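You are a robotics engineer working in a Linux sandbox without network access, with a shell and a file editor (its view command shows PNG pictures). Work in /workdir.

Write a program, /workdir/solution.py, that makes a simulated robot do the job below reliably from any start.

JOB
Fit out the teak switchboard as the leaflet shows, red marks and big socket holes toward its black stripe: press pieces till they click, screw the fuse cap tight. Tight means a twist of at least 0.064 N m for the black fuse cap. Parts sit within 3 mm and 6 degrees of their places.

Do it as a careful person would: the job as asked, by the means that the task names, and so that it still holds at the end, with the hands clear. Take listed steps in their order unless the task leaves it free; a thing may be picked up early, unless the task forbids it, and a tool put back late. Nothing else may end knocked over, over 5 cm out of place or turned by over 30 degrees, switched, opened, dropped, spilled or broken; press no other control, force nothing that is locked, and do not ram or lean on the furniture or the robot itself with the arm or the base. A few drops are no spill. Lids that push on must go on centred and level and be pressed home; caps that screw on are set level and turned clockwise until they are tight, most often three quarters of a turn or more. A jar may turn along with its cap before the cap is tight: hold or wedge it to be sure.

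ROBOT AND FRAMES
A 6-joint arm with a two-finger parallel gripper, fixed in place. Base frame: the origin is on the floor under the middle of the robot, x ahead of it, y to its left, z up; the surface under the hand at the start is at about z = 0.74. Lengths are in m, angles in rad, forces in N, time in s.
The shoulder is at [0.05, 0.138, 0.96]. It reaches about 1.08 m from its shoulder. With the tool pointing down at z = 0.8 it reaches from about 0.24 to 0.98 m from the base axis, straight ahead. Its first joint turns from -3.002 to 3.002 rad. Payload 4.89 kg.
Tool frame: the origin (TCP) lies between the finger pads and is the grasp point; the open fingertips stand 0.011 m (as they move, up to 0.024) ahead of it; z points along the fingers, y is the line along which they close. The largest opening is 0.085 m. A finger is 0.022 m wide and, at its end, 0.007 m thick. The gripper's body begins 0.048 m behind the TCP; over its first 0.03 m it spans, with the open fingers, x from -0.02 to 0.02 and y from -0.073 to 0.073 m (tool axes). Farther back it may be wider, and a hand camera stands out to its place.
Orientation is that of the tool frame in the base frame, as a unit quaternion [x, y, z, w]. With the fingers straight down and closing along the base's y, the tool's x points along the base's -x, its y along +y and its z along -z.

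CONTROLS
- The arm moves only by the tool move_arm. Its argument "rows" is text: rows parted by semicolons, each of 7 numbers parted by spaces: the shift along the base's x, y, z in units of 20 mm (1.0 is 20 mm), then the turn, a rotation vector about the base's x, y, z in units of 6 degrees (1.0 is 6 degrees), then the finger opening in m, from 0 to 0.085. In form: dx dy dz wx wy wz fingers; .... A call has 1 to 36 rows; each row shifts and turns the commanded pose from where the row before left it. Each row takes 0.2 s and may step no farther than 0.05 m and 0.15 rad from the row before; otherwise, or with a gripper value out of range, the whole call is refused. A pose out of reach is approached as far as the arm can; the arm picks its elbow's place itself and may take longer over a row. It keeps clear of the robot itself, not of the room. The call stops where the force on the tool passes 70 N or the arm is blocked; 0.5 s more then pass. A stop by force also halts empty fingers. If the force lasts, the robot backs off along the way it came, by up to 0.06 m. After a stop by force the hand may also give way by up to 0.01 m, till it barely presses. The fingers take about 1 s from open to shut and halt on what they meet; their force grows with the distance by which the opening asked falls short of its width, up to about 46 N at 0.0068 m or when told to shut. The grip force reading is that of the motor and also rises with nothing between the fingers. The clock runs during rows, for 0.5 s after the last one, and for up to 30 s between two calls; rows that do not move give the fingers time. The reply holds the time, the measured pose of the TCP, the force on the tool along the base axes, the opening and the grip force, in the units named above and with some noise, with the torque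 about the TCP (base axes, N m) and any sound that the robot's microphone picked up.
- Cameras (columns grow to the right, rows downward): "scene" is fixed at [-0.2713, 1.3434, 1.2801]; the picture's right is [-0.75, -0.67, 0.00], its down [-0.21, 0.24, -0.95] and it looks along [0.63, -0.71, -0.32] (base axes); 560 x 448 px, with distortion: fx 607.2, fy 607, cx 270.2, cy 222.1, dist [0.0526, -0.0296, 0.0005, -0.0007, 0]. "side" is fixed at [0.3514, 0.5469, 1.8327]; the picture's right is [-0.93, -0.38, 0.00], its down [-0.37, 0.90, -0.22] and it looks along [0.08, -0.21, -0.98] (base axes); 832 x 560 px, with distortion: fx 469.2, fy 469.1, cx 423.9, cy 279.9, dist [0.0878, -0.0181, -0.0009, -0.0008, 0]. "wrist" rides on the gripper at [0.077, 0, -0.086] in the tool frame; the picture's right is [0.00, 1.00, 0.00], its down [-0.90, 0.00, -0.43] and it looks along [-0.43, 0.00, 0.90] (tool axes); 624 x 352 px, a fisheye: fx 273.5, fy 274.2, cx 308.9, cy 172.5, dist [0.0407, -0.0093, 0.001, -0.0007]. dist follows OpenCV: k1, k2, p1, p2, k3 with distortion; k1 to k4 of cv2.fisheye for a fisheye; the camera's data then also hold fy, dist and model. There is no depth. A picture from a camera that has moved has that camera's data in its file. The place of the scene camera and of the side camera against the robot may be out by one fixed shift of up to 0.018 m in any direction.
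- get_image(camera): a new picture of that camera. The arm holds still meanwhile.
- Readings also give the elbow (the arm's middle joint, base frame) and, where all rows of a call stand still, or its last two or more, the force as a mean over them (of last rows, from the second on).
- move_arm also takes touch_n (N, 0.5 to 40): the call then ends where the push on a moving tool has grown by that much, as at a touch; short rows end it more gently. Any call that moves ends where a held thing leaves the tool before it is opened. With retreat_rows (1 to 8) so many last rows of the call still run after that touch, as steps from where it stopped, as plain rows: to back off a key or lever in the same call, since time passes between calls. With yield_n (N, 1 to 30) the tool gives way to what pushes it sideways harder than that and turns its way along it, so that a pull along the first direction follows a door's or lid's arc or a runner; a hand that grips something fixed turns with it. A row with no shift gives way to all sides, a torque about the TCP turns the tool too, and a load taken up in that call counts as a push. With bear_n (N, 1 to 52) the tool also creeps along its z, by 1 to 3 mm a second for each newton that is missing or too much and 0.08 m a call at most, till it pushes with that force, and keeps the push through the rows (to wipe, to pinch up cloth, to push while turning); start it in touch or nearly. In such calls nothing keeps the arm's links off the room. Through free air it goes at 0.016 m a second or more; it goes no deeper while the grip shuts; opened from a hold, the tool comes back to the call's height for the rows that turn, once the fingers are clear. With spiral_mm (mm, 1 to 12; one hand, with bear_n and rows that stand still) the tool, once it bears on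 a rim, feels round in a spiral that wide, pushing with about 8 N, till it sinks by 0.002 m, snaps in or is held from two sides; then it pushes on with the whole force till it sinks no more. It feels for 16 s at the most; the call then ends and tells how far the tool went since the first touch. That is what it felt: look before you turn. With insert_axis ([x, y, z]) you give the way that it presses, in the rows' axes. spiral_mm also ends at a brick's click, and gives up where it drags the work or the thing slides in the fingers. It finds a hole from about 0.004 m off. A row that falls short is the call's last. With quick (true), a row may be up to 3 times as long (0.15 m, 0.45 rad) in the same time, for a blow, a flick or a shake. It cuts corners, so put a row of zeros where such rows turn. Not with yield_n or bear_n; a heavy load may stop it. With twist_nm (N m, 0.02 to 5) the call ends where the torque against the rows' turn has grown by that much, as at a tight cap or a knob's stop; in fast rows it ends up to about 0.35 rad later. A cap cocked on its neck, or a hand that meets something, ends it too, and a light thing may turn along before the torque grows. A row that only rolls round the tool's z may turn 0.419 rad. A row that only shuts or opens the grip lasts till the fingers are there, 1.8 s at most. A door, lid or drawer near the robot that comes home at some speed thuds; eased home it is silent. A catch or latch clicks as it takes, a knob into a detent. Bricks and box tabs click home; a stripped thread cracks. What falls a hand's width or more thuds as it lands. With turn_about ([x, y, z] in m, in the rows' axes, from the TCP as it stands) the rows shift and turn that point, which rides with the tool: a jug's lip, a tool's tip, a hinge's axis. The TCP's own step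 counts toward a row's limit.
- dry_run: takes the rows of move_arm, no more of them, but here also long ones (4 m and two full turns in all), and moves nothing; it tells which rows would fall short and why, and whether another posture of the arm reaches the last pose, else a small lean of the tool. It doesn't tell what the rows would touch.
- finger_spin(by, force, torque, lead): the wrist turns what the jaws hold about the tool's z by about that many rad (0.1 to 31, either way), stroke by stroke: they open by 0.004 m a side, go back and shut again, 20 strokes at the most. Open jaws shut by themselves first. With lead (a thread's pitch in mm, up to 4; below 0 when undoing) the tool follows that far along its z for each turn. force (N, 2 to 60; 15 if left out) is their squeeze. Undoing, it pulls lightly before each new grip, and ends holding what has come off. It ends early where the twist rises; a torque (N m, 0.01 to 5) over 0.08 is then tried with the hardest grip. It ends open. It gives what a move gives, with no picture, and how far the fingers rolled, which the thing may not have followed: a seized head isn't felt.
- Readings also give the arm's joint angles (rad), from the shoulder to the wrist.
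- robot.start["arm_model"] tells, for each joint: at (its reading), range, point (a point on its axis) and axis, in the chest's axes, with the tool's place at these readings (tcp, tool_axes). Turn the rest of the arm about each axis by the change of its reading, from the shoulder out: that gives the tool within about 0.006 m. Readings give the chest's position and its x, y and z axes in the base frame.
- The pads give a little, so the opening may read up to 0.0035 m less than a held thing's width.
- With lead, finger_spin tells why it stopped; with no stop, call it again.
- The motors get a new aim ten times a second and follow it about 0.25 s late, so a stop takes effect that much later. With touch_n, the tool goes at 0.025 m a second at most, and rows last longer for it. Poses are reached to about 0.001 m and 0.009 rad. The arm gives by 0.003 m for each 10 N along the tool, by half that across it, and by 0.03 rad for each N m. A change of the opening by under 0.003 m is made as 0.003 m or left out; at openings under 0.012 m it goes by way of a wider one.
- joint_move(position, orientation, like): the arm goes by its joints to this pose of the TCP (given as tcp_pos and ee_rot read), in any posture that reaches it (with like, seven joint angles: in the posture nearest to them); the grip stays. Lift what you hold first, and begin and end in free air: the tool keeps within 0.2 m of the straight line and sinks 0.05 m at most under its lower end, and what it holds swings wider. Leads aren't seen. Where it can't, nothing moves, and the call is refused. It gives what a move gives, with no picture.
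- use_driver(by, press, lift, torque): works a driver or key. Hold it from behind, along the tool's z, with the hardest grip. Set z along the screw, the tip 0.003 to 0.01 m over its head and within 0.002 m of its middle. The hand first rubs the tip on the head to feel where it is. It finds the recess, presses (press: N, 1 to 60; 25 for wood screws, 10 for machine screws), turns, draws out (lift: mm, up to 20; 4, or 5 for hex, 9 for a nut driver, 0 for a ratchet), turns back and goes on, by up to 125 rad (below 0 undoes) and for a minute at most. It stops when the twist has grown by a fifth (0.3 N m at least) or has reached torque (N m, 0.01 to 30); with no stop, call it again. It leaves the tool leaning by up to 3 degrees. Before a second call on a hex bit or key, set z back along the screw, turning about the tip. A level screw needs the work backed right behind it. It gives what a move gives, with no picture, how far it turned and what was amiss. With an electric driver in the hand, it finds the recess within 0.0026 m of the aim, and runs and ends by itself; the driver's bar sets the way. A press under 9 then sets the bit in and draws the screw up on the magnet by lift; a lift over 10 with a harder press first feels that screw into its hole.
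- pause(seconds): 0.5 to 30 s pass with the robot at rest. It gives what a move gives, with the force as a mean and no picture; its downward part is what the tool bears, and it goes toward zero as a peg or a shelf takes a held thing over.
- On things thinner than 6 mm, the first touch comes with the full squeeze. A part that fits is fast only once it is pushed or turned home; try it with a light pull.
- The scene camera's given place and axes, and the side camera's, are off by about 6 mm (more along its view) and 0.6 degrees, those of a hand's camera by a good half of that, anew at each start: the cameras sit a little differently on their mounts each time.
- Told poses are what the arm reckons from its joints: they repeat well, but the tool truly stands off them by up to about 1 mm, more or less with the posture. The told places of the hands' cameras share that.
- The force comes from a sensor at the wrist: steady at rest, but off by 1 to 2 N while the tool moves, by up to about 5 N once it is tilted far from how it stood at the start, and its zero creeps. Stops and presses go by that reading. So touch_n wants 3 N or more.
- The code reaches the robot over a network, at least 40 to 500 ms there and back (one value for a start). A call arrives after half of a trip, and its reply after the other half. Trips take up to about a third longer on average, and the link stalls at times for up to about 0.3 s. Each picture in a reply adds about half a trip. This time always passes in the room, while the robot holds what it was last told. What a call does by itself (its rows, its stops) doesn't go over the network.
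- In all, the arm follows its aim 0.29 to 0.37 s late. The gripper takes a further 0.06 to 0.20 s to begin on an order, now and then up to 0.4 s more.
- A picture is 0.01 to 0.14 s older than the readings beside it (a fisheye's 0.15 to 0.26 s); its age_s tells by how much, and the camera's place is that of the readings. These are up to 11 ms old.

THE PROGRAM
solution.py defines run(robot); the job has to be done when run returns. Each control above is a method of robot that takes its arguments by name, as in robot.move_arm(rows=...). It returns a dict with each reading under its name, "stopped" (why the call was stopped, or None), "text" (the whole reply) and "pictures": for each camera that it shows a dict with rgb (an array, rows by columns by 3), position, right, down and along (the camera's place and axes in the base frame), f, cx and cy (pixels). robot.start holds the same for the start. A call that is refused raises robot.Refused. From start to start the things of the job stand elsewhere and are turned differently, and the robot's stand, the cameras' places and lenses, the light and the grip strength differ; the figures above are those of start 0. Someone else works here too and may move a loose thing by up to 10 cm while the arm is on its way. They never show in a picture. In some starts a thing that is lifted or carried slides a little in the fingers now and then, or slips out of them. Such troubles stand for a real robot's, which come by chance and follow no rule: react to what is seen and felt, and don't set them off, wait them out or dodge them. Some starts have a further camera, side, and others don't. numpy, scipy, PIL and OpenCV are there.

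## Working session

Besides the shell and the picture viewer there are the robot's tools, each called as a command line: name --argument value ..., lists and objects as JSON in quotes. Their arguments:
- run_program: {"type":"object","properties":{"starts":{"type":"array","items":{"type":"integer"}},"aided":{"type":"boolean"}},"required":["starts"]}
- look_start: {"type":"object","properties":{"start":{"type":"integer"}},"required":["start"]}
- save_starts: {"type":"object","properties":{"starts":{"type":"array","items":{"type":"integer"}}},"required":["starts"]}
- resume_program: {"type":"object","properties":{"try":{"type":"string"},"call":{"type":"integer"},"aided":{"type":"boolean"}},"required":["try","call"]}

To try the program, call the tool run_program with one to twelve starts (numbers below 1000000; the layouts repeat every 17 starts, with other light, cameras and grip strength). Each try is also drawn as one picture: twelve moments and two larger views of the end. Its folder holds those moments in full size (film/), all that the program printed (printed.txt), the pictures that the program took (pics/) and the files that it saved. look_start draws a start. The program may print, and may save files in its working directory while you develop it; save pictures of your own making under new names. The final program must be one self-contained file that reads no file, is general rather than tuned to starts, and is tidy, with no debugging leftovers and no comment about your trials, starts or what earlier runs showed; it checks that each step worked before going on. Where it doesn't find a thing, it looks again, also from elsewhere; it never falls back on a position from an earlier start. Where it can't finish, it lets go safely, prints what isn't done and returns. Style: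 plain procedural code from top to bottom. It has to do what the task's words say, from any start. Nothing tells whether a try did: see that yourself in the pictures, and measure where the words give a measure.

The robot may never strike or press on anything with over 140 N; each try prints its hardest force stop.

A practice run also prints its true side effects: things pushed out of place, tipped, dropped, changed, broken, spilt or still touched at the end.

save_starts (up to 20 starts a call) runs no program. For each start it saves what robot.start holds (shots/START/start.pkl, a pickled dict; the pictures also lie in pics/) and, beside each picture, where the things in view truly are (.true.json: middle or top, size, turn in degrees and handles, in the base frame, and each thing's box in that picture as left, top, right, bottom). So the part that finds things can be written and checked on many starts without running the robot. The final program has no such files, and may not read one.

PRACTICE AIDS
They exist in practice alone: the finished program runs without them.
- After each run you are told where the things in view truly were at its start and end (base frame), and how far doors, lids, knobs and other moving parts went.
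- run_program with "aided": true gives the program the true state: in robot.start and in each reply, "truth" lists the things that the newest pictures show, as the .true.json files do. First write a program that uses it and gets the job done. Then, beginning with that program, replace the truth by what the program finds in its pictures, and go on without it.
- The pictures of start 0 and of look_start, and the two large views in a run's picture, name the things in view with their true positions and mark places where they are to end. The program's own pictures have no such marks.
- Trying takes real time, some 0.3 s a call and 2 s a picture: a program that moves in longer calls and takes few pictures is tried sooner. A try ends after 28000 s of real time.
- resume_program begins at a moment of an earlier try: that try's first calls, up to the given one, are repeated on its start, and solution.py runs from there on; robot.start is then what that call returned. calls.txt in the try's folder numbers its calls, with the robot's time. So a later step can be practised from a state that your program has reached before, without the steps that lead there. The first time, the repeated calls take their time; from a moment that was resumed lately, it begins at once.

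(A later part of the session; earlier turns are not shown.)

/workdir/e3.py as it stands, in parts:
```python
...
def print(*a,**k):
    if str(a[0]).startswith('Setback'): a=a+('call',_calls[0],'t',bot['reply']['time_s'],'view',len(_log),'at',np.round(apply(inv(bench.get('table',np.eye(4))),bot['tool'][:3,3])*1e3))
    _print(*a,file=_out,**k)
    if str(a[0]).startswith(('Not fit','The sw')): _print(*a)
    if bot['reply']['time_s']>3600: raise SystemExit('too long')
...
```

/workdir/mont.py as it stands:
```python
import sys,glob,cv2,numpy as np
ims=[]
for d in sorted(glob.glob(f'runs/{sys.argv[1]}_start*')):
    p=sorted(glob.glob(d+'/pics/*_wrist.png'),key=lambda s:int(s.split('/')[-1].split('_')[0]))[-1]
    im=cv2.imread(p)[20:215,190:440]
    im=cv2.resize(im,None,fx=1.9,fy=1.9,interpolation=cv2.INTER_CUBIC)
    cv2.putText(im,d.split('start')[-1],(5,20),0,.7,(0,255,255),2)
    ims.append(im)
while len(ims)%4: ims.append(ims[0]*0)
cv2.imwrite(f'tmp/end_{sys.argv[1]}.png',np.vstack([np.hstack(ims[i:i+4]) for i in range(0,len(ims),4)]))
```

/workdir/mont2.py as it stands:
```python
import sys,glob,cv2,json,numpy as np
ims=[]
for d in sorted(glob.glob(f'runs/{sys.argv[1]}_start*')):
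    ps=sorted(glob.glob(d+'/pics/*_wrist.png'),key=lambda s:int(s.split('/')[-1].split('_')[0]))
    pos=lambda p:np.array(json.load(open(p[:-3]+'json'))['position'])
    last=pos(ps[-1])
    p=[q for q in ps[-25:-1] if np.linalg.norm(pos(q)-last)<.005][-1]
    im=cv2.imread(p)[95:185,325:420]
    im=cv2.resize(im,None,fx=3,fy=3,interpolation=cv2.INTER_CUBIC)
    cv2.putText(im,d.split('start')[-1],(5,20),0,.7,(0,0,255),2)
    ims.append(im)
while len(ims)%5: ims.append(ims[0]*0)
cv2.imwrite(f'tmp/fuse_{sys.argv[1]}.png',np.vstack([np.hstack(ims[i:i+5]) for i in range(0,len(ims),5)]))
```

View /workdir/tmp/s301.png

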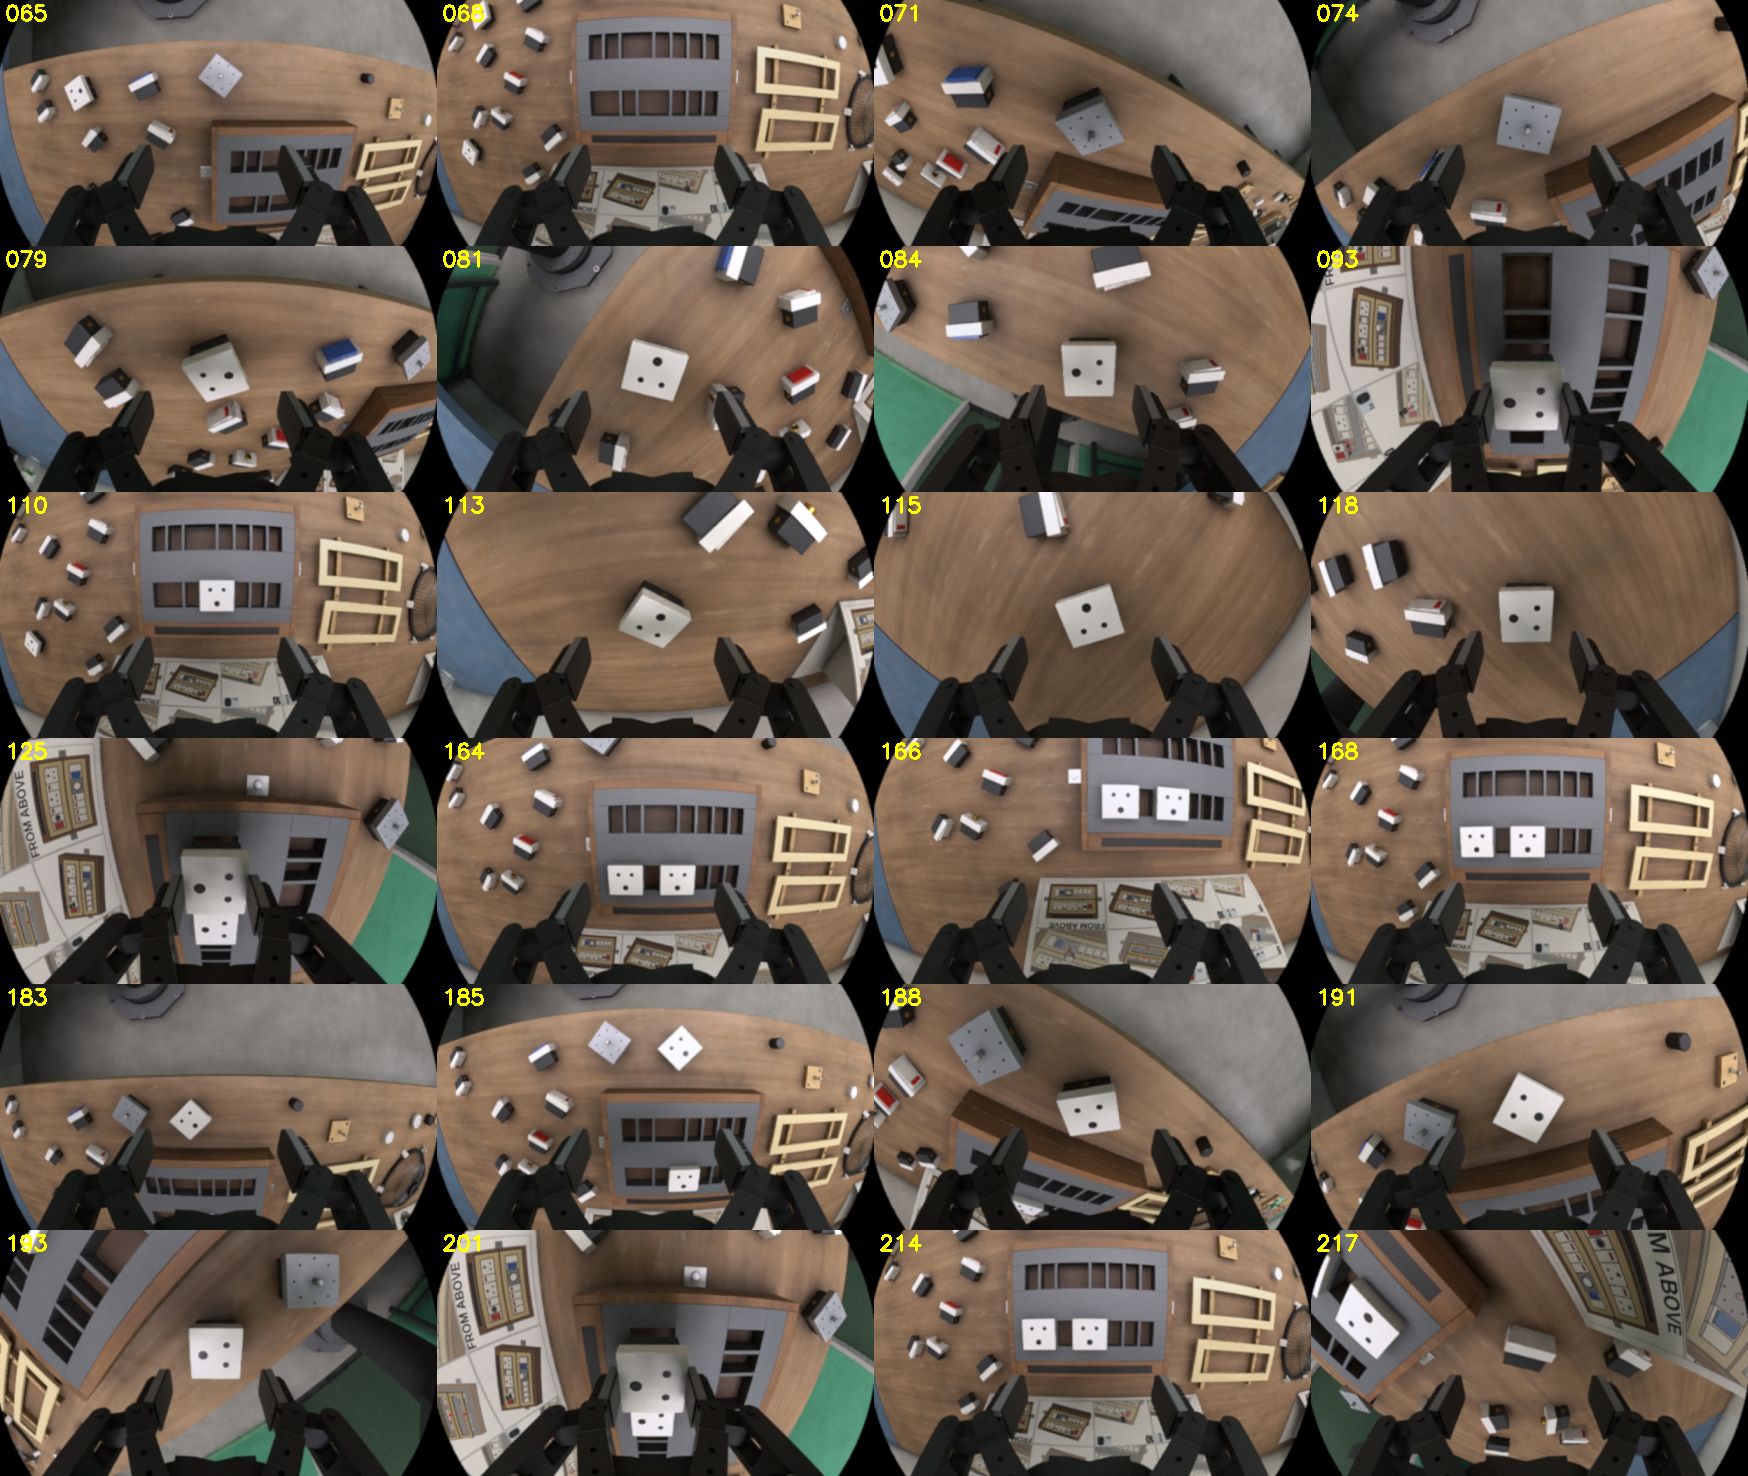

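run_program --starts '[310,311,312,313,314,315,316,317,318,319,320,321]'

```text
start 310: the program ran to its end; ended at 1588 s after 776 calls; force stops 0; side effects: none; picture: runs/025_start310/film.png
truly, at the start (base frame, m): cartridge fuse middle [0.53, -0.205, 0.756], turned -135.0 degrees; socket module middle [0.246, -0.65, 0.756], turned -47.0 degrees; socket module middle [0.289, -0.402, 0.756], turned 41.0 degrees; rocker switch module middle [0.331, -0.834, 0.752], turned 175.0 degrees; rocker switch module middle [0.309, -0.696, 0.752], turned -72.0 degrees; rocker switch module middle [0.176, -0.798, 0.752], turned 85.0 degrees; rocker switch module middle [0.008, -0.694, 0.752], turned 141.0 degrees; rocker switch module middle [0.163, -0.508, 0.752], turned -37.0 degrees; rocker switch module middle [0.345, -0.617, 0.753], turned -123.0 degrees; fan regulator middle [0.21, -0.55, 0.761], turned 50.0 degrees; blue bell push middle [0.084, -0.775, 0.752], turned -111.0 degrees; blank module middle [0.255, -0.78, 0.752], turned 55.0 degrees; red pilot lamp middle [0.145, -0.618, 0.752], turned 77.0 degrees; fuse holder middle [0.449, -0.718, 0.752], turned 81.0 degrees; beige cover frame middle [0.714, -0.354, 0.757], turned -135.0 degrees; beige cover frame middle [0.629, -0.269, 0.757], turned -135.0 degrees
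truly, at the end (base frame, m): socket module middle [0.409, -0.571, 0.781], turned -135.0 degrees; socket module middle [0.462, -0.518, 0.781], turned -135.0 degrees; rocker switch module middle [0.435, -0.545, 0.783], turned -135.0 degrees; rocker switch module middle [0.488, -0.492, 0.783], turned -135.0 degrees; rocker switch module middle [0.463, -0.396, 0.783], turned -135.0 degrees; rocker switch module middle [0.428, -0.431, 0.783], turned -135.0 degrees; rocker switch module middle [0.445, -0.414, 0.783], turned -135.0 degrees; rocker switch module middle [0.41, -0.449, 0.783], turned -135.0 degrees; fan regulator middle [0.383, -0.475, 0.787], turned 45.0 degrees; blue bell push middle [0.357, -0.502, 0.783], turned -135.0 degrees; blank module middle [0.339, -0.52, 0.781], turned 45.0 degrees; red pilot lamp middle [0.524, -0.457, 0.783], turned 45.0 degrees; fuse holder middle [0.506, -0.474, 0.785], turned 44.0 degrees; beige cover frame middle [0.401, -0.458, 0.789], turned -135.0 degrees; beige cover frame middle [0.462, -0.518, 0.789], turned -135.0 degrees; regulator knob middle [0.383, -0.475, 0.806], turned 112.0 degrees
The switchboard is fitted out.

start 311: the program ran to its end; ended at 1696 s after 826 calls; force stops 0; side effects: none; picture: runs/025_start311/film.png
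truly, at the start (base frame, m): cartridge fuse middle [0.52, 0.58, 0.756], turned -90.0 degrees; socket module middle [0.616, -0.065, 0.756], turned -126.0 degrees; socket module middle [0.496, -0.026, 0.756], turned 101.0 degrees; rocker switch module middle [0.703, -0.004, 0.752], turned 180.0 degrees; rocker switch module middle [0.457, 0.279, 0.752], turned 140.0 degrees; rocker switch module middle [0.502, 0.202, 0.752], turned 52.0 degrees; rocker switch module middle [0.574, 0.058, 0.752], turned 73.0 degrees; rocker switch module middle [0.808, -0.117, 0.752], turned -50.0 degrees; rocker switch module middle [0.839, -0.015, 0.752], turned -86.0 degrees; fan regulator middle [0.65, 0.108, 0.761], turned 166.0 degrees; blue bell push middle [0.495, -0.156, 0.752], turned -148.0 degrees; blank module middle [0.511, 0.125, 0.752], turned -152.0 degrees; red pilot lamp middle [0.815, 0.25, 0.752], turned -22.0 degrees; fuse holder middle [0.8, -0.189, 0.752], turned -179.0 degrees; beige cover frame middle [0.751, 0.62, 0.757], turned -93.0 degrees; beige cover frame middle [0.629, 0.626, 0.757], turned -86.0 degrees
truly, at the end (base frame, m): cartridge fuse middle [0.693, 0.373, 0.801], turned 172.0 degrees; socket module middle [0.693, 0.31, 0.781], turned -90.0 degrees; socket module middle [0.693, 0.235, 0.781], turned -90.0 degrees; rocker switch module middle [0.607, 0.323, 0.783], turned -90.0 degrees; rocker switch module middle [0.607, 0.398, 0.783], turned -89.0 degrees; rocker switch module middle [0.693, 0.273, 0.783], turned -90.0 degrees; rocker switch module middle [0.607, 0.373, 0.783], turned -90.0 degrees; rocker switch module middle [0.607, 0.348, 0.783], turned -90.0 degrees; rocker switch module middle [0.693, 0.347, 0.783], turned -90.0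 degrees; fan regulator middle [0.607, 0.285, 0.787], turned -90.0 degrees; blue bell push middle [0.607, 0.247, 0.783], turned -90.0 degrees; blank module middle [0.607, 0.222, 0.781], turned -90.0 degrees; red pilot lamp middle [0.693, 0.397, 0.783], turned -90.0 degrees; fuse holder middle [0.693, 0.372, 0.785], turned -91.0 degrees; beige cover frame middle [0.607, 0.31, 0.789], turned -90.0 degrees; beige cover frame middle [0.693, 0.31, 0.789], turned -90.0 degrees
Setback: the arm does not reach its aim.
Setback: the holder slipped out of the fingers.
The switchboard is fitted out.

start 312: the program ran to its end; ended at 1459 s after 724 calls; force stops 0; side effects: none; picture: runs/025_start312/film.png
truly, at the start (base frame, m): cartridge fuse middle [0.57, 0.68, 0.756], turned -90.0 degrees; socket module middle [0.688, -0.004, 0.756], turned 42.0 degrees; socket module middle [0.777, 0.232, 0.756], turned 171.0 degrees; rocker switch module middle [0.887, 0.148, 0.752], turned -71.0 degrees; rocker switch module middle [0.85, 0.32, 0.752], turned -41.0 degrees; rocker switch module middle [0.731, -0.091, 0.752], turned 44.0 degrees; rocker switch module middle [0.539, 0.28, 0.752], turned 88.0 degrees; rocker switch module middle [0.542, -0.027, 0.752], turned 55.0 degrees; rocker switch module middle [0.763, 0.151, 0.752], turned -51.0 degrees; fan regulator middle [0.648, 0.211, 0.761], turned 47.0 degrees; blue bell push middle [0.62, -0.085, 0.752], turned -30.0 degrees; blank module middle [0.762, 0.078, 0.752], turned -42.0 degrees; red pilot lamp middle [0.554, 0.094, 0.752], turned 19.0 degrees; fuse holder middle [0.689, 0.097, 0.752], turned -12.0 degrees; beige cover frame middle [0.837, 0.719, 0.757], turned -97.0 degrees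; beige cover frame middle [0.697, 0.721, 0.757], turned -93.0 degrees
truly, at the end (base frame, m): cartridge fuse middle [0.743, 0.473, 0.801], turned -180.0 degrees; socket module middle [0.743, 0.335, 0.781], turned -90.0 degrees; socket module middle [0.743, 0.41, 0.781], turned -90.0 degrees; rocker switch module middle [0.743, 0.447, 0.783], turned -90.0 degrees; rocker switch module middle [0.743, 0.373, 0.783], turned -90.0 degrees; rocker switch module middle [0.657, 0.448, 0.783], turned -90.0 degrees; rocker switch module middle [0.657, 0.473, 0.783], turned -90.0 degrees; rocker switch module middle [0.657, 0.423, 0.783], turned -90.0 degrees; rocker switch module middle [0.657, 0.498, 0.783], turned -90.0 degrees; fan regulator middle [0.657, 0.385, 0.787], turned 90.0 degrees; blue bell push middle [0.657, 0.348, 0.783], turned 90.0 degrees; blank module middle [0.657, 0.323, 0.781], turned -90.0 degrees; red pilot lamp middle [0.743, 0.498, 0.783], turned -90.0 degrees; fuse holder middle [0.743, 0.473, 0.785], turned -90.0 degrees; beige cover frame middle [0.743, 0.41, 0.789], turned -90.0 degrees; beige cover frame middle [0.657, 0.41, 0.789], turned -90.0 degrees
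The switchboard is fitted out.

start 313: the program ran to its end; ended at 1459 s after 699 calls; force stops 0; side effects: none; picture: runs/025_start313/film.png
truly, at the start (base frame, m): cartridge fuse middle [0.57, 0.18, 0.756], turned -90.0 degrees; socket module middle [0.551, -0.336, 0.756], turned -1.0 degrees; socket module middle [0.543, -0.51, 0.756], turned 157.0 degrees; rocker switch module middle [0.528, -0.256, 0.752], turned 147.0 degrees; rocker switch module middle [0.524, -0.408, 0.752], turned 164.0 degrees; rocker switch module middle [0.52, -0.067, 0.752], turned 165.0 degrees; rocker switch module middle [0.629, -0.352, 0.752], turned 124.0 degrees; rocker switch module middle [0.716, -0.378, 0.752], turned -172.0 degrees; rocker switch module middle [0.843, -0.391, 0.752], turned 150.0 degrees; fan regulator middle [0.553, -0.612, 0.761], turned -1.0 degrees; blue bell push middle [0.769, -0.51, 0.752], turned 161.0 degrees; blank module middle [0.646, -0.283, 0.752], turned -92.0 degrees; red pilot lamp middle [0.715, -0.287, 0.752], turned -135.0 degrees; fuse holder middle [0.838, -0.294, 0.752], turned 168.0 degrees; beige cover frame middle [0.797, 0.184, 0.757], turned -86.0 degrees; beige cover frame middle [0.668, 0.206, 0.757], turned -92.0 degrees
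truly, at the end (base frame, m): cartridge fuse middle [0.743, -0.027, 0.801], turned -92.0 degrees; socket module middle [0.743, -0.09, 0.781], turned -90.0 degrees; socket module middle [0.743, -0.165, 0.781], turned -90.0 degrees; rocker switch module middle [0.657, -0.027, 0.783], turned -90.0 degrees; rocker switch module middle [0.657, -0.077, 0.783], turned -90.0 degrees; rocker switch module middle [0.657, -0.002, 0.783], turned -90.0 degrees; rocker switch module middle [0.743, -0.052, 0.783], turned -90.0 degrees; rocker switch module middle [0.657, -0.052, 0.783], turned -90.0 degrees; rocker switch module middle [0.743, -0.127, 0.783], turned -90.0 degrees; fan regulator middle [0.657, -0.115, 0.787], turned 90.0 degrees; blue bell push middle [0.657, -0.152, 0.783], turned 90.0 degrees; blank module middle [0.657, -0.177, 0.781], turned -90.0 degrees; red pilot lamp middle [0.743, -0.002, 0.783], turned -90.0 degrees; fuse holder middle [0.743, -0.027, 0.785], turned -91.0 degrees; beige cover frame middle [0.657, -0.09, 0.789], turned -90.0 degrees; beige cover frame middle [0.743, -0.09, 0.789], turned -90.0 degrees
The switchboard is fitted out.

start 314: the program ran to its end; ended at 1606 s after 793 calls; force stops 0; side effects: none; picture: runs/025_start314/film.png
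truly, at the start (base frame, m): cartridge fuse middle [0.47, 0.58, 0.756], turned -90.0 degrees; socket module middle [0.428, 0.017, 0.756], turned 56.0 degrees; socket module middle [0.434, 0.324, 0.756], turned 82.0 degrees; rocker switch module middle [0.51, -0.052, 0.752], turned -136.0 degrees; rocker switch module middle [0.54, 0.128, 0.752], turned 53.0 degrees; rocker switch module middle [0.808, -0.101, 0.752], turned -161.0 degrees; rocker switch module middle [0.71, -0.189, 0.752], turned -114.0 degrees; rocker switch module middle [0.619, -0.078, 0.752], turned -103.0 degrees; rocker switch module middle [0.451, -0.188, 0.752], turned 113.0 degrees; fan regulator middle [0.431, 0.205, 0.761], turned -31.0 degrees; blue bell push middle [0.416, -0.064, 0.752], turned 52.0 degrees; blank module middle [0.646, 0.048, 0.752], turned 56.0 degrees; red pilot lamp middle [0.59, -0.148, 0.752], turned -180.0 degrees; fuse holder middle [0.699, 0.115, 0.752], turned 9.0 degrees; beige cover frame middle [0.771, 0.631, 0.752], turned -76.0 degrees; beige cover frame middle [0.576, 0.621, 0.757], turned -85.0 degrees
truly, at the end (base frame, m): socket module middle [0.643, 0.235, 0.781], turned -90.0 degrees; socket module middle [0.643, 0.31, 0.781], turned -90.0 degrees; rocker switch module middle [0.557, 0.398, 0.783], turned -90.0 degrees; rocker switch module middle [0.643, 0.273, 0.783], turned -90.0 degrees; rocker switch module middle [0.557, 0.373, 0.783], turned -90.0 degrees; rocker switch module middle [0.557, 0.322, 0.783], turned -90.0 degrees; rocker switch module middle [0.643, 0.348, 0.783], turned -90.0 degrees; rocker switch module middle [0.557, 0.348, 0.783], turned -90.0 degrees; fan regulator middle [0.557, 0.285, 0.787], turned -90.0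 degrees; blue bell push middle [0.557, 0.248, 0.783], turned 90.0 degrees; blank module middle [0.557, 0.223, 0.781], turned 90.0 degrees; red pilot lamp middle [0.643, 0.397, 0.783], turned -90.0 degrees; fuse holder middle [0.643, 0.373, 0.785], turned 90.0 degrees; beige cover frame middle [0.557, 0.31, 0.789], turned 90.0 degrees; beige cover frame middle [0.643, 0.31, 0.789], turned -90.0 degrees; regulator knob middle [0.557, 0.285, 0.806], turned 95.0 degrees
Setback: no frame is to be had.
Setback: no frame is to be had.
Setback: no frame is to be had.
Setback: no frame is to be had.
The switchboard is fitted out.

start 315: the program ran to its end; ended at 1464 s after 763 calls; force stops 1, the hardest at 70 N; side effects: none; picture: runs/025_start315/film.png
truly, at the start (base frame, m): cartridge fuse middle [0.52, 0.73, 0.756], turned -90.0 degrees; socket module middle [0.561, 0.122, 0.756], turned 94.0 degrees; socket module middle [0.459, 0.26, 0.756], turned 45.0 degrees; rocker switch module middle [0.491, 0.39, 0.752], turned -120.0 degrees; rocker switch module middle [0.508, -0.036, 0.752], turned 132.0 degrees; rocker switch module middle [0.64, 0.304, 0.755], turned -112.0 degrees; rocker switch module middle [0.565, 0.042, 0.752], turned 160.0 degrees; rocker switch module middle [0.592, 0.242, 0.752], turned 97.0 degrees; rocker switch module middle [0.725, 0.274, 0.752], turned -22.0 degrees; fan regulator middle [0.796, 0.29, 0.761], turned 152.0 degrees; blue bell push middle [0.728, 0.08, 0.752], turned -143.0 degrees; blank module middle [0.82, 0.424, 0.752], turned -67.0 degrees; red pilot lamp middle [0.64, 0.092, 0.752], turned 48.0 degrees; fuse holder middle [0.796, 0.514, 0.752], turned 159.0 degrees; beige cover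 frame middle [0.745, 0.734, 0.757], turned -94.0 degrees; beige cover frame middle [0.62, 0.779, 0.757], turned -88.0 degrees
truly, at the end (base frame, m): cartridge fuse middle [0.693, 0.523, 0.801], turned 180.0 degrees; socket module middle [0.693, 0.46, 0.781], turned -90.0 degrees; socket module middle [0.693, 0.385, 0.781], turned -90.0 degrees; rocker switch module middle [0.607, 0.548, 0.783], turned -90.0 degrees; rocker switch module middle [0.607, 0.498, 0.783], turned -90.0 degrees; rocker switch module middle [0.607, 0.473, 0.783], turned -89.0 degrees; rocker switch module middle [0.607, 0.523, 0.783], turned -90.0 degrees; rocker switch module middle [0.693, 0.423, 0.783], turned -90.0 degrees; rocker switch module middle [0.693, 0.498, 0.783], turned -90.0 degrees; fan regulator middle [0.607, 0.435, 0.787], turned -90.0 degrees; blue bell push middle [0.607, 0.398, 0.783], turned -90.0 degrees; blank module middle [0.607, 0.373, 0.781], turned -90.0 degrees; red pilot lamp middle [0.693, 0.548, 0.783], turned -91.0 degrees; fuse holder middle [0.693, 0.523, 0.785], turned -91.0 degrees; beige cover frame middle [0.607, 0.46, 0.789], turned -90.0 degrees; beige cover frame middle [0.693, 0.46, 0.789], turned -90.0 degrees
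Setback: the rocker slipped out of the fingers.
The switchboard is fitted out.

start 316: the program ran to its end; ended at 1694 s after 794 calls; force stops 0; side effects: none; picture: runs/025_start316/film.png
truly, at the start (base frame, m): cartridge fuse middle [0.849, 0.042, 0.756], turned -135.0 degrees; socket module middle [0.571, -0.544, 0.756], turned 41.0 degrees; socket module middle [0.423, -0.419, 0.756], turned 136.0 degrees; rocker switch module middle [0.381, -0.463, 0.752], turned 20.0 degrees; rocker switch module middle [0.475, -0.237, 0.752], turned -62.0 degrees; rocker switch module middle [0.84, -0.362, 0.752], turned -2.0 degrees; rocker switch module middle [0.262, -0.482, 0.752], turned 99.0 degrees; rocker switch module middle [0.598, -0.177, 0.752], turned 139.0 degrees; rocker switch module middle [0.604, -0.446, 0.752], turned 91.0 degrees; fan regulator middle [0.716, -0.484, 0.761], turned 140.0 degrees; blue bell push middle [0.429, -0.32, 0.752], turned -48.0 degrees; blank module middle [0.521, -0.347, 0.752], turned -50.0 degrees; red pilot lamp middle [0.67, -0.381, 0.752], turned -177.0 degrees; fuse holder middle [0.502, -0.449, 0.752], turned -26.0 degrees; beige cover frame middle [1.055, -0.095, 0.757], turned -135.0 degrees; beige cover frame middle [0.965, -0.004, 0.757], turned -137.0 degrees
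truly, at the end (base frame, m): cartridge fuse middle [0.824, -0.227, 0.801], turned -90.0 degrees; socket module middle [0.78, -0.271, 0.781], turned -135.0 degrees; socket module middle [0.727, -0.324, 0.781], turned -135.0 degrees; rocker switch module middle [0.781, -0.148, 0.783], turned -135.0 degrees; rocker switch module middle [0.754, -0.298, 0.783], turned -135.0 degrees; rocker switch module middle [0.728, -0.201, 0.783], turned -135.0 degrees; rocker switch module middle [0.764, -0.166, 0.783], turned -135.0 degrees; rocker switch module middle [0.746, -0.184, 0.783], turned -135.0 degrees; rocker switch module middle [0.807, -0.245, 0.783], turned -135.0 degrees; fan regulator middle [0.701, -0.228, 0.787], turned -135.0 degrees; blue bell push middle [0.675, -0.254, 0.783], turned -135.0 degrees; blank module middle [0.658, -0.272, 0.781], turned 45.0 degrees; red pilot lamp middle [0.842, -0.209, 0.783], turned -135.0 degrees; fuse holder middle [0.824, -0.227, 0.785], turned 44.0 degrees; beige cover frame middle [0.719, -0.21, 0.789], turned -135.0 degrees; beige cover frame middle [0.78, -0.271, 0.789], turned -135.0 degrees
The switchboard is fitted out.

start 317: the program ran to its end; ended at 1776 s after 712 calls; force stops 0; side effects: none; picture: runs/025_start317/film.png
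truly, at the start (base frame, m): cartridge fuse middle [0.52, 0.63, 0.756], turned -90.0 degrees; socket module middle [0.629, -0.047, 0.756], turned 77.0 degrees; socket module middle [0.596, 0.028, 0.756], turned -8.0 degrees; rocker switch module middle [0.615, -0.159, 0.752], turned -73.0 degrees; rocker switch module middle [0.51, -0.105, 0.752], turned 3.0 degrees; rocker switch module middle [0.697, 0.07, 0.752], turned 19.0 degrees; rocker switch module middle [0.502, 0.332, 0.752], turned 20.0 degrees; rocker switch module middle [0.484, 0.141, 0.752], turned -74.0 degrees; rocker switch module middle [0.859, 0.075, 0.752], turned -74.0 degrees; fan regulator middle [0.784, 0.207, 0.761], turned 28.0 degrees; blue bell push middle [0.865, -0.03, 0.752], turned 78.0 degrees; blank module middle [0.814, 0.351, 0.752], turned -31.0 degrees; red pilot lamp middle [0.64, 0.156, 0.752], turned 45.0 degrees; fuse holder middle [0.566, 0.175, 0.752], turned -100.0 degrees; beige cover frame middle [0.767, 0.655, 0.757], turned -88.0 degrees; beige cover frame middle [0.605, 0.672, 0.752], turned -90.0 degrees
truly, at the end (base frame, m): cartridge fuse middle [0.693, 0.422, 0.801], turned 179.0 degrees; socket module middle [0.693, 0.285, 0.781], turned -90.0 degrees; socket module middle [0.693, 0.36, 0.781], turned -90.0 degrees; rocker switch module middle [0.607, 0.398, 0.783], turned -90.0 degrees; rocker switch module middle [0.607, 0.373, 0.783], turned -90.0 degrees; rocker switch module middle [0.607, 0.448, 0.783], turned -90.0 degrees; rocker switch module middle [0.693, 0.322, 0.783], turned -90.0 degrees; rocker switch module middle [0.693, 0.397, 0.783], turned -90.0 degrees; rocker switch module middle [0.607, 0.422, 0.783], turned -90.0 degrees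; fan regulator middle [0.607, 0.335, 0.787], turned 90.0 degrees; blue bell push middle [0.607, 0.298, 0.783], turned 90.0 degrees; blank module middle [0.607, 0.273, 0.781], turned -90.0 degrees; red pilot lamp middle [0.693, 0.448, 0.783], turned 90.0 degrees; fuse holder middle [0.693, 0.423, 0.785], turned -91.0 degrees; beige cover frame middle [0.607, 0.36, 0.789], turned -90.0 degrees; beige cover frame middle [0.693, 0.36, 0.789], turned -90.0 degrees
The switchboard is fitted out.

start 318: the program ran to its end; ended at 1366 s after 693 calls; force stops 0; side effects: none; picture: runs/025_start318/film.png
truly, at the start (base frame, m): cartridge fuse middle [0.57, 0.63, 0.756], turned -90.0 degrees; socket module middle [0.854, -0.09, 0.756], turned 53.0 degrees; socket module middle [0.546, -0.005, 0.756], turned 24.0 degrees; rocker switch module middle [0.625, 0.145, 0.752], turned -32.0 degrees; rocker switch module middle [0.768, -0.036, 0.752], turned -136.0 degrees; rocker switch module middle [0.58, -0.124, 0.752], turned -152.0 degrees; rocker switch module middle [0.892, 0.102, 0.752], turned -152.0 degrees; rocker switch module middle [0.637, 0.008, 0.752], turned 39.0 degrees; rocker switch module middle [0.514, -0.134, 0.752], turned -145.0 degrees; fan regulator middle [0.527, 0.245, 0.761], turned -128.0 degrees; blue bell push middle [0.542, 0.124, 0.752], turned 23.0 degrees; blank module middle [0.808, 0.169, 0.752], turned -142.0 degrees; red pilot lamp middle [0.701, 0.09, 0.752], turned -27.0 degrees; fuse holder middle [0.771, 0.04, 0.752], turned -31.0 degrees; beige cover frame middle [0.799, 0.67, 0.757], turned -93.0 degrees; beige cover frame middle [0.685, 0.655, 0.757], turned -90.0 degrees
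truly, at the end (base frame, m): socket module middle [0.743, 0.285, 0.781], turned -90.0 degrees; socket module middle [0.743, 0.36, 0.781], turned -90.0 degrees; rocker switch module middle [0.743, 0.323, 0.783], turned -90.0 degrees; rocker switch module middle [0.657, 0.448, 0.783], turned -90.0 degrees; rocker switch module middle [0.657, 0.398, 0.783], turned -90.0 degrees; rocker switch module middle [0.743, 0.398, 0.783], turned -90.0 degrees; rocker switch module middle [0.657, 0.423, 0.783], turned -90.0 degrees; rocker switch module middle [0.657, 0.373, 0.783], turned -90.0 degrees; fan regulator middle [0.657, 0.335, 0.787], turned -90.0 degrees; blue bell push middle [0.657, 0.298, 0.783], turned 90.0 degrees; blank module middle [0.657, 0.273, 0.781], turned 90.0 degrees; red pilot lamp middle [0.743, 0.448, 0.783], turned -90.0 degrees; fuse holder middle [0.743, 0.423, 0.785], turned -91.0 degrees; beige cover frame middle [0.743, 0.36, 0.789], turned -90.0 degrees; beige cover frame middle [0.657, 0.36, 0.789], turned -90.0 degrees; regulator knob middle [0.657, 0.335, 0.806], turned 171.0 degrees
The switchboard is fitted out.

start 319: the program ran to its end; ended at 1510 s after 731 calls; force stops 0; side effects: none; picture: runs/025_start319/film.png
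truly, at the start (base frame, m): cartridge fuse middle [0.62, 0.63, 0.756], turned -90.0 degrees; socket module middle [0.978, 0.09, 0.756], turned 53.0 degrees; socket module middle [0.624, 0.17, 0.756], turned 161.0 degrees; rocker switch module middle [0.92, -0.118, 0.752], turned 75.0 degrees; rocker switch module middle [0.553, 0.119, 0.752], turned 173.0 degrees; rocker switch module middle [0.597, 0.345, 0.752], turned -50.0 degrees; rocker switch module middle [0.613, -0.049, 0.752], turned 20.0 degrees; rocker switch module middle [0.788, 0.075, 0.752], turned 111.0 degrees; rocker switch module middle [0.759, 0.197, 0.752], turned 134.0 degrees; fan regulator middle [0.722, -0.143, 0.761], turned 63.0 degrees; blue bell push middle [0.622, -0.161, 0.752], turned -18.0 degrees; blank module middle [0.89, 0.334, 0.752], turned 8.0 degrees; red pilot lamp middle [0.887, 0.031, 0.752], turned 128.0 degrees; fuse holder middle [0.646, 0.078, 0.752], turned 153.0 degrees; beige cover frame middle [0.88, 0.668, 0.757], turned -89.0 degrees; beige cover frame middle [0.735, 0.655, 0.757], turned -90.0 degrees
truly, at the end (base frame, m): cartridge fuse middle [0.793, 0.423, 0.801], turned -180.0 degrees; socket module middle [0.793, 0.285, 0.781], turned -90.0 degrees; socket module middle [0.793, 0.36, 0.781], turned -90.0 degrees; rocker switch module middle [0.707, 0.423, 0.783], turned -90.0 degrees; rocker switch module middle [0.707, 0.398, 0.783], turned -90.0 degrees; rocker switch module middle [0.707, 0.448, 0.783], turned -90.0 degrees; rocker switch module middle [0.707, 0.373, 0.783], turned -90.0 degrees; rocker switch module middle [0.793, 0.323, 0.783], turned -90.0 degrees; rocker switch module middle [0.793, 0.398, 0.783], turned -90.0 degrees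; fan regulator middle [0.707, 0.335, 0.787], turned 90.0 degrees; blue bell push middle [0.707, 0.298, 0.783], turned 90.0 degrees; blank module middle [0.707, 0.273, 0.781], turned 90.0 degrees; red pilot lamp middle [0.793, 0.448, 0.783], turned -90.0 degrees; fuse holder middle [0.793, 0.423, 0.785], turned -91.0 degrees; beige cover frame middle [0.793, 0.36, 0.789], turned -90.0 degrees; beige cover frame middle [0.707, 0.36, 0.789], turned -90.0 degrees
The switchboard is fitted out.

start 320: the program ran to its end; ended at 1367 s after 709 calls; force stops 1, the hardest at 70 N; side effects: none; picture: runs/025_start320/film.png
truly, at the start (base frame, m): cartridge fuse middle [0.52, 0.58, 0.756], turned -90.0 degrees; socket module middle [0.489, -0.196, 0.756], turned -62.0 degrees; socket module middle [0.492, 0.256, 0.756], turned -93.0 degrees; rocker switch module middle [0.604, 0.043, 0.752], turned -64.0 degrees; rocker switch module middle [0.456, 0.143, 0.752], turned 0.0 degrees; rocker switch module middle [0.467, 0.35, 0.752], turned 144.0 degrees; rocker switch module middle [0.748, 0.072, 0.752], turned -15.0 degrees; rocker switch module middle [0.522, 0.041, 0.752], turned -111.0 degrees; rocker switch module middle [0.87, -0.062, 0.752], turned 13.0 degrees; fan regulator middle [0.779, -0.181, 0.761], turned 146.0 degrees; blue bell push middle [0.753, 0.002, 0.752], turned -176.0 degrees; blank module middle [0.6, -0.184, 0.752], turned 162.0 degrees; red pilot lamp middle [0.463, -0.102, 0.752], turned -166.0 degrees; fuse holder middle [0.853, 0.074, 0.752], turned 10.0 degrees; beige cover frame middle [0.781, 0.582, 0.757], turned -96.0 degrees; beige cover frame middle [0.639, 0.626, 0.757], turned -89.0 degrees
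truly, at the end (base frame, m): socket module middle [0.693, 0.235, 0.781], turned -90.0 degrees; socket module middle [0.693, 0.31, 0.781], turned -90.0 degrees; rocker switch module middle [0.607, 0.348, 0.783], turned -90.0 degrees; rocker switch module middle [0.693, 0.348, 0.783], turned -90.0 degrees; rocker switch module middle [0.693, 0.273, 0.783], turned -90.0 degrees; rocker switch module middle [0.607, 0.398, 0.783], turned -90.0 degrees; rocker switch module middle [0.607, 0.323, 0.783], turned -90.0 degrees; rocker switch module middle [0.607, 0.373, 0.783], turned -90.0 degrees; fan regulator middle [0.607, 0.285, 0.787], turned -90.0 degrees; blue bell push middle [0.607, 0.248, 0.783], turned -90.0 degrees; blank module middle [0.607, 0.223, 0.781], turned -90.0 degrees; red pilot lamp middle [0.693, 0.398, 0.783], turned -90.0 degrees; fuse holder middle [0.693, 0.373, 0.785], turned 91.0 degrees; beige cover frame middle [0.607, 0.31, 0.789], turned -90.0 degrees; beige cover frame middle [0.693, 0.31, 0.789], turned -90.0 degrees; regulator knob middle [0.607, 0.285, 0.806], turned -91.0 degrees
The switchboard is fitted out.

start 321: the program ran to its end; ended at 1457 s after 690 calls; force stops 1, the hardest at 70 N; side effects: none; picture: runs/025_start321/film.png
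truly, at the start (base frame, m): cartridge fuse middle [0.62, 0.58, 0.756], turned -90.0 degrees; socket module middle [0.817, 0.014, 0.756], turned 33.0 degrees; socket module middle [0.587, 0.241, 0.756], turned -74.0 degrees; rocker switch module middle [0.592, -0.045, 0.752], turned 180.0 degrees; rocker switch module middle [0.715, -0.182, 0.752], turned -141.0 degrees; rocker switch module middle [0.585, 0.124, 0.752], turned 138.0 degrees; rocker switch module middle [0.678, -0.096, 0.752], turned 84.0 degrees; rocker switch module middle [0.582, -0.11, 0.752], turned 63.0 degrees; rocker switch module middle [0.622, 0.034, 0.752], turned 50.0 degrees; fan regulator middle [0.705, 0.049, 0.761], turned 115.0 degrees; blue bell push middle [0.865, -0.185, 0.752], turned -144.0 degrees; blank module middle [0.861, 0.129, 0.752], turned 14.0 degrees; red pilot lamp middle [0.757, 0.126, 0.752], turned 50.0 degrees; fuse holder middle [0.963, -0.013, 0.752], turned -152.0 degrees; beige cover frame middle [0.855, 0.605, 0.757], turned -90.0 degrees; beige cover frame middle [0.74, 0.624, 0.757], turned -85.0 degrees
truly, at the end (base frame, m): cartridge fuse middle [0.793, 0.372, 0.801], turned -180.0 degrees; socket module middle [0.793, 0.235, 0.781], turned -90.0 degrees; socket module middle [0.793, 0.31, 0.781], turned -90.0 degrees; rocker switch module middle [0.707, 0.373, 0.783], turned -90.0 degrees; rocker switch module middle [0.707, 0.398, 0.783], turned -90.0 degrees; rocker switch module middle [0.793, 0.273, 0.783], turned -90.0 degrees; rocker switch module middle [0.707, 0.348, 0.783], turned -90.0 degrees; rocker switch module middle [0.707, 0.323, 0.783], turned -90.0 degrees; rocker switch module middle [0.793, 0.348, 0.783], turned -90.0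 degrees; fan regulator middle [0.707, 0.285, 0.787], turned 90.0 degrees; blue bell push middle [0.707, 0.248, 0.783], turned -90.0 degrees; blank module middle [0.707, 0.223, 0.781], turned 90.0 degrees; red pilot lamp middle [0.793, 0.398, 0.783], turned -90.0 degrees; fuse holder middle [0.793, 0.373, 0.785], turned -91.0 degrees; beige cover frame middle [0.707, 0.31, 0.789], turned -90.0 degrees; beige cover frame middle [0.793, 0.31, 0.789], turned -90.0 degrees
The switchboard is fitted out.
```

```bash
cd /workdir && python mont.py 025 && python mont2.py 025 && python - <<'E'
import glob,cv2,numpy as np
ps=sorted(glob.glob('runs/025_start314/pics/*_wrist.png'),key=lambda s:int(s.split('/')[-1].split('_')[0]))
print(len(ps),[p.split('/')[-1][:3] for p in ps[-110:]])
E
```

```text
193 ['418', '421', '423', '427', '433', '453', '456', '458', '461', '470', '472', '476', '483', '500', '503', '506', '508', '517', '519', '523', '531', '548', '551', '553', '558', '565', '577', '580', '582', '587', '601', '603', '607', '615', '629', '631', '633', '635', '637', '639', '641', '643', '645', '647', '649', '651', '655', '657', '659', '661', '663', '665', '667', '669', '671', '673', '675', '678', '680', '682', '684', '686', '688', '690', '693', '695', '697', '699', '702', '704', '706', '708', '710', '712', '714', '716', '718', '720', '722', '726', '728', '730', '732', '734', '736', '738', '740', '742', '744', '746', '749', '751', '754', '761', '776', '779', '781', '783', '788', '801', '804', '806', '809', '814', '825', '828', '830', '832', '837', '850']
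```

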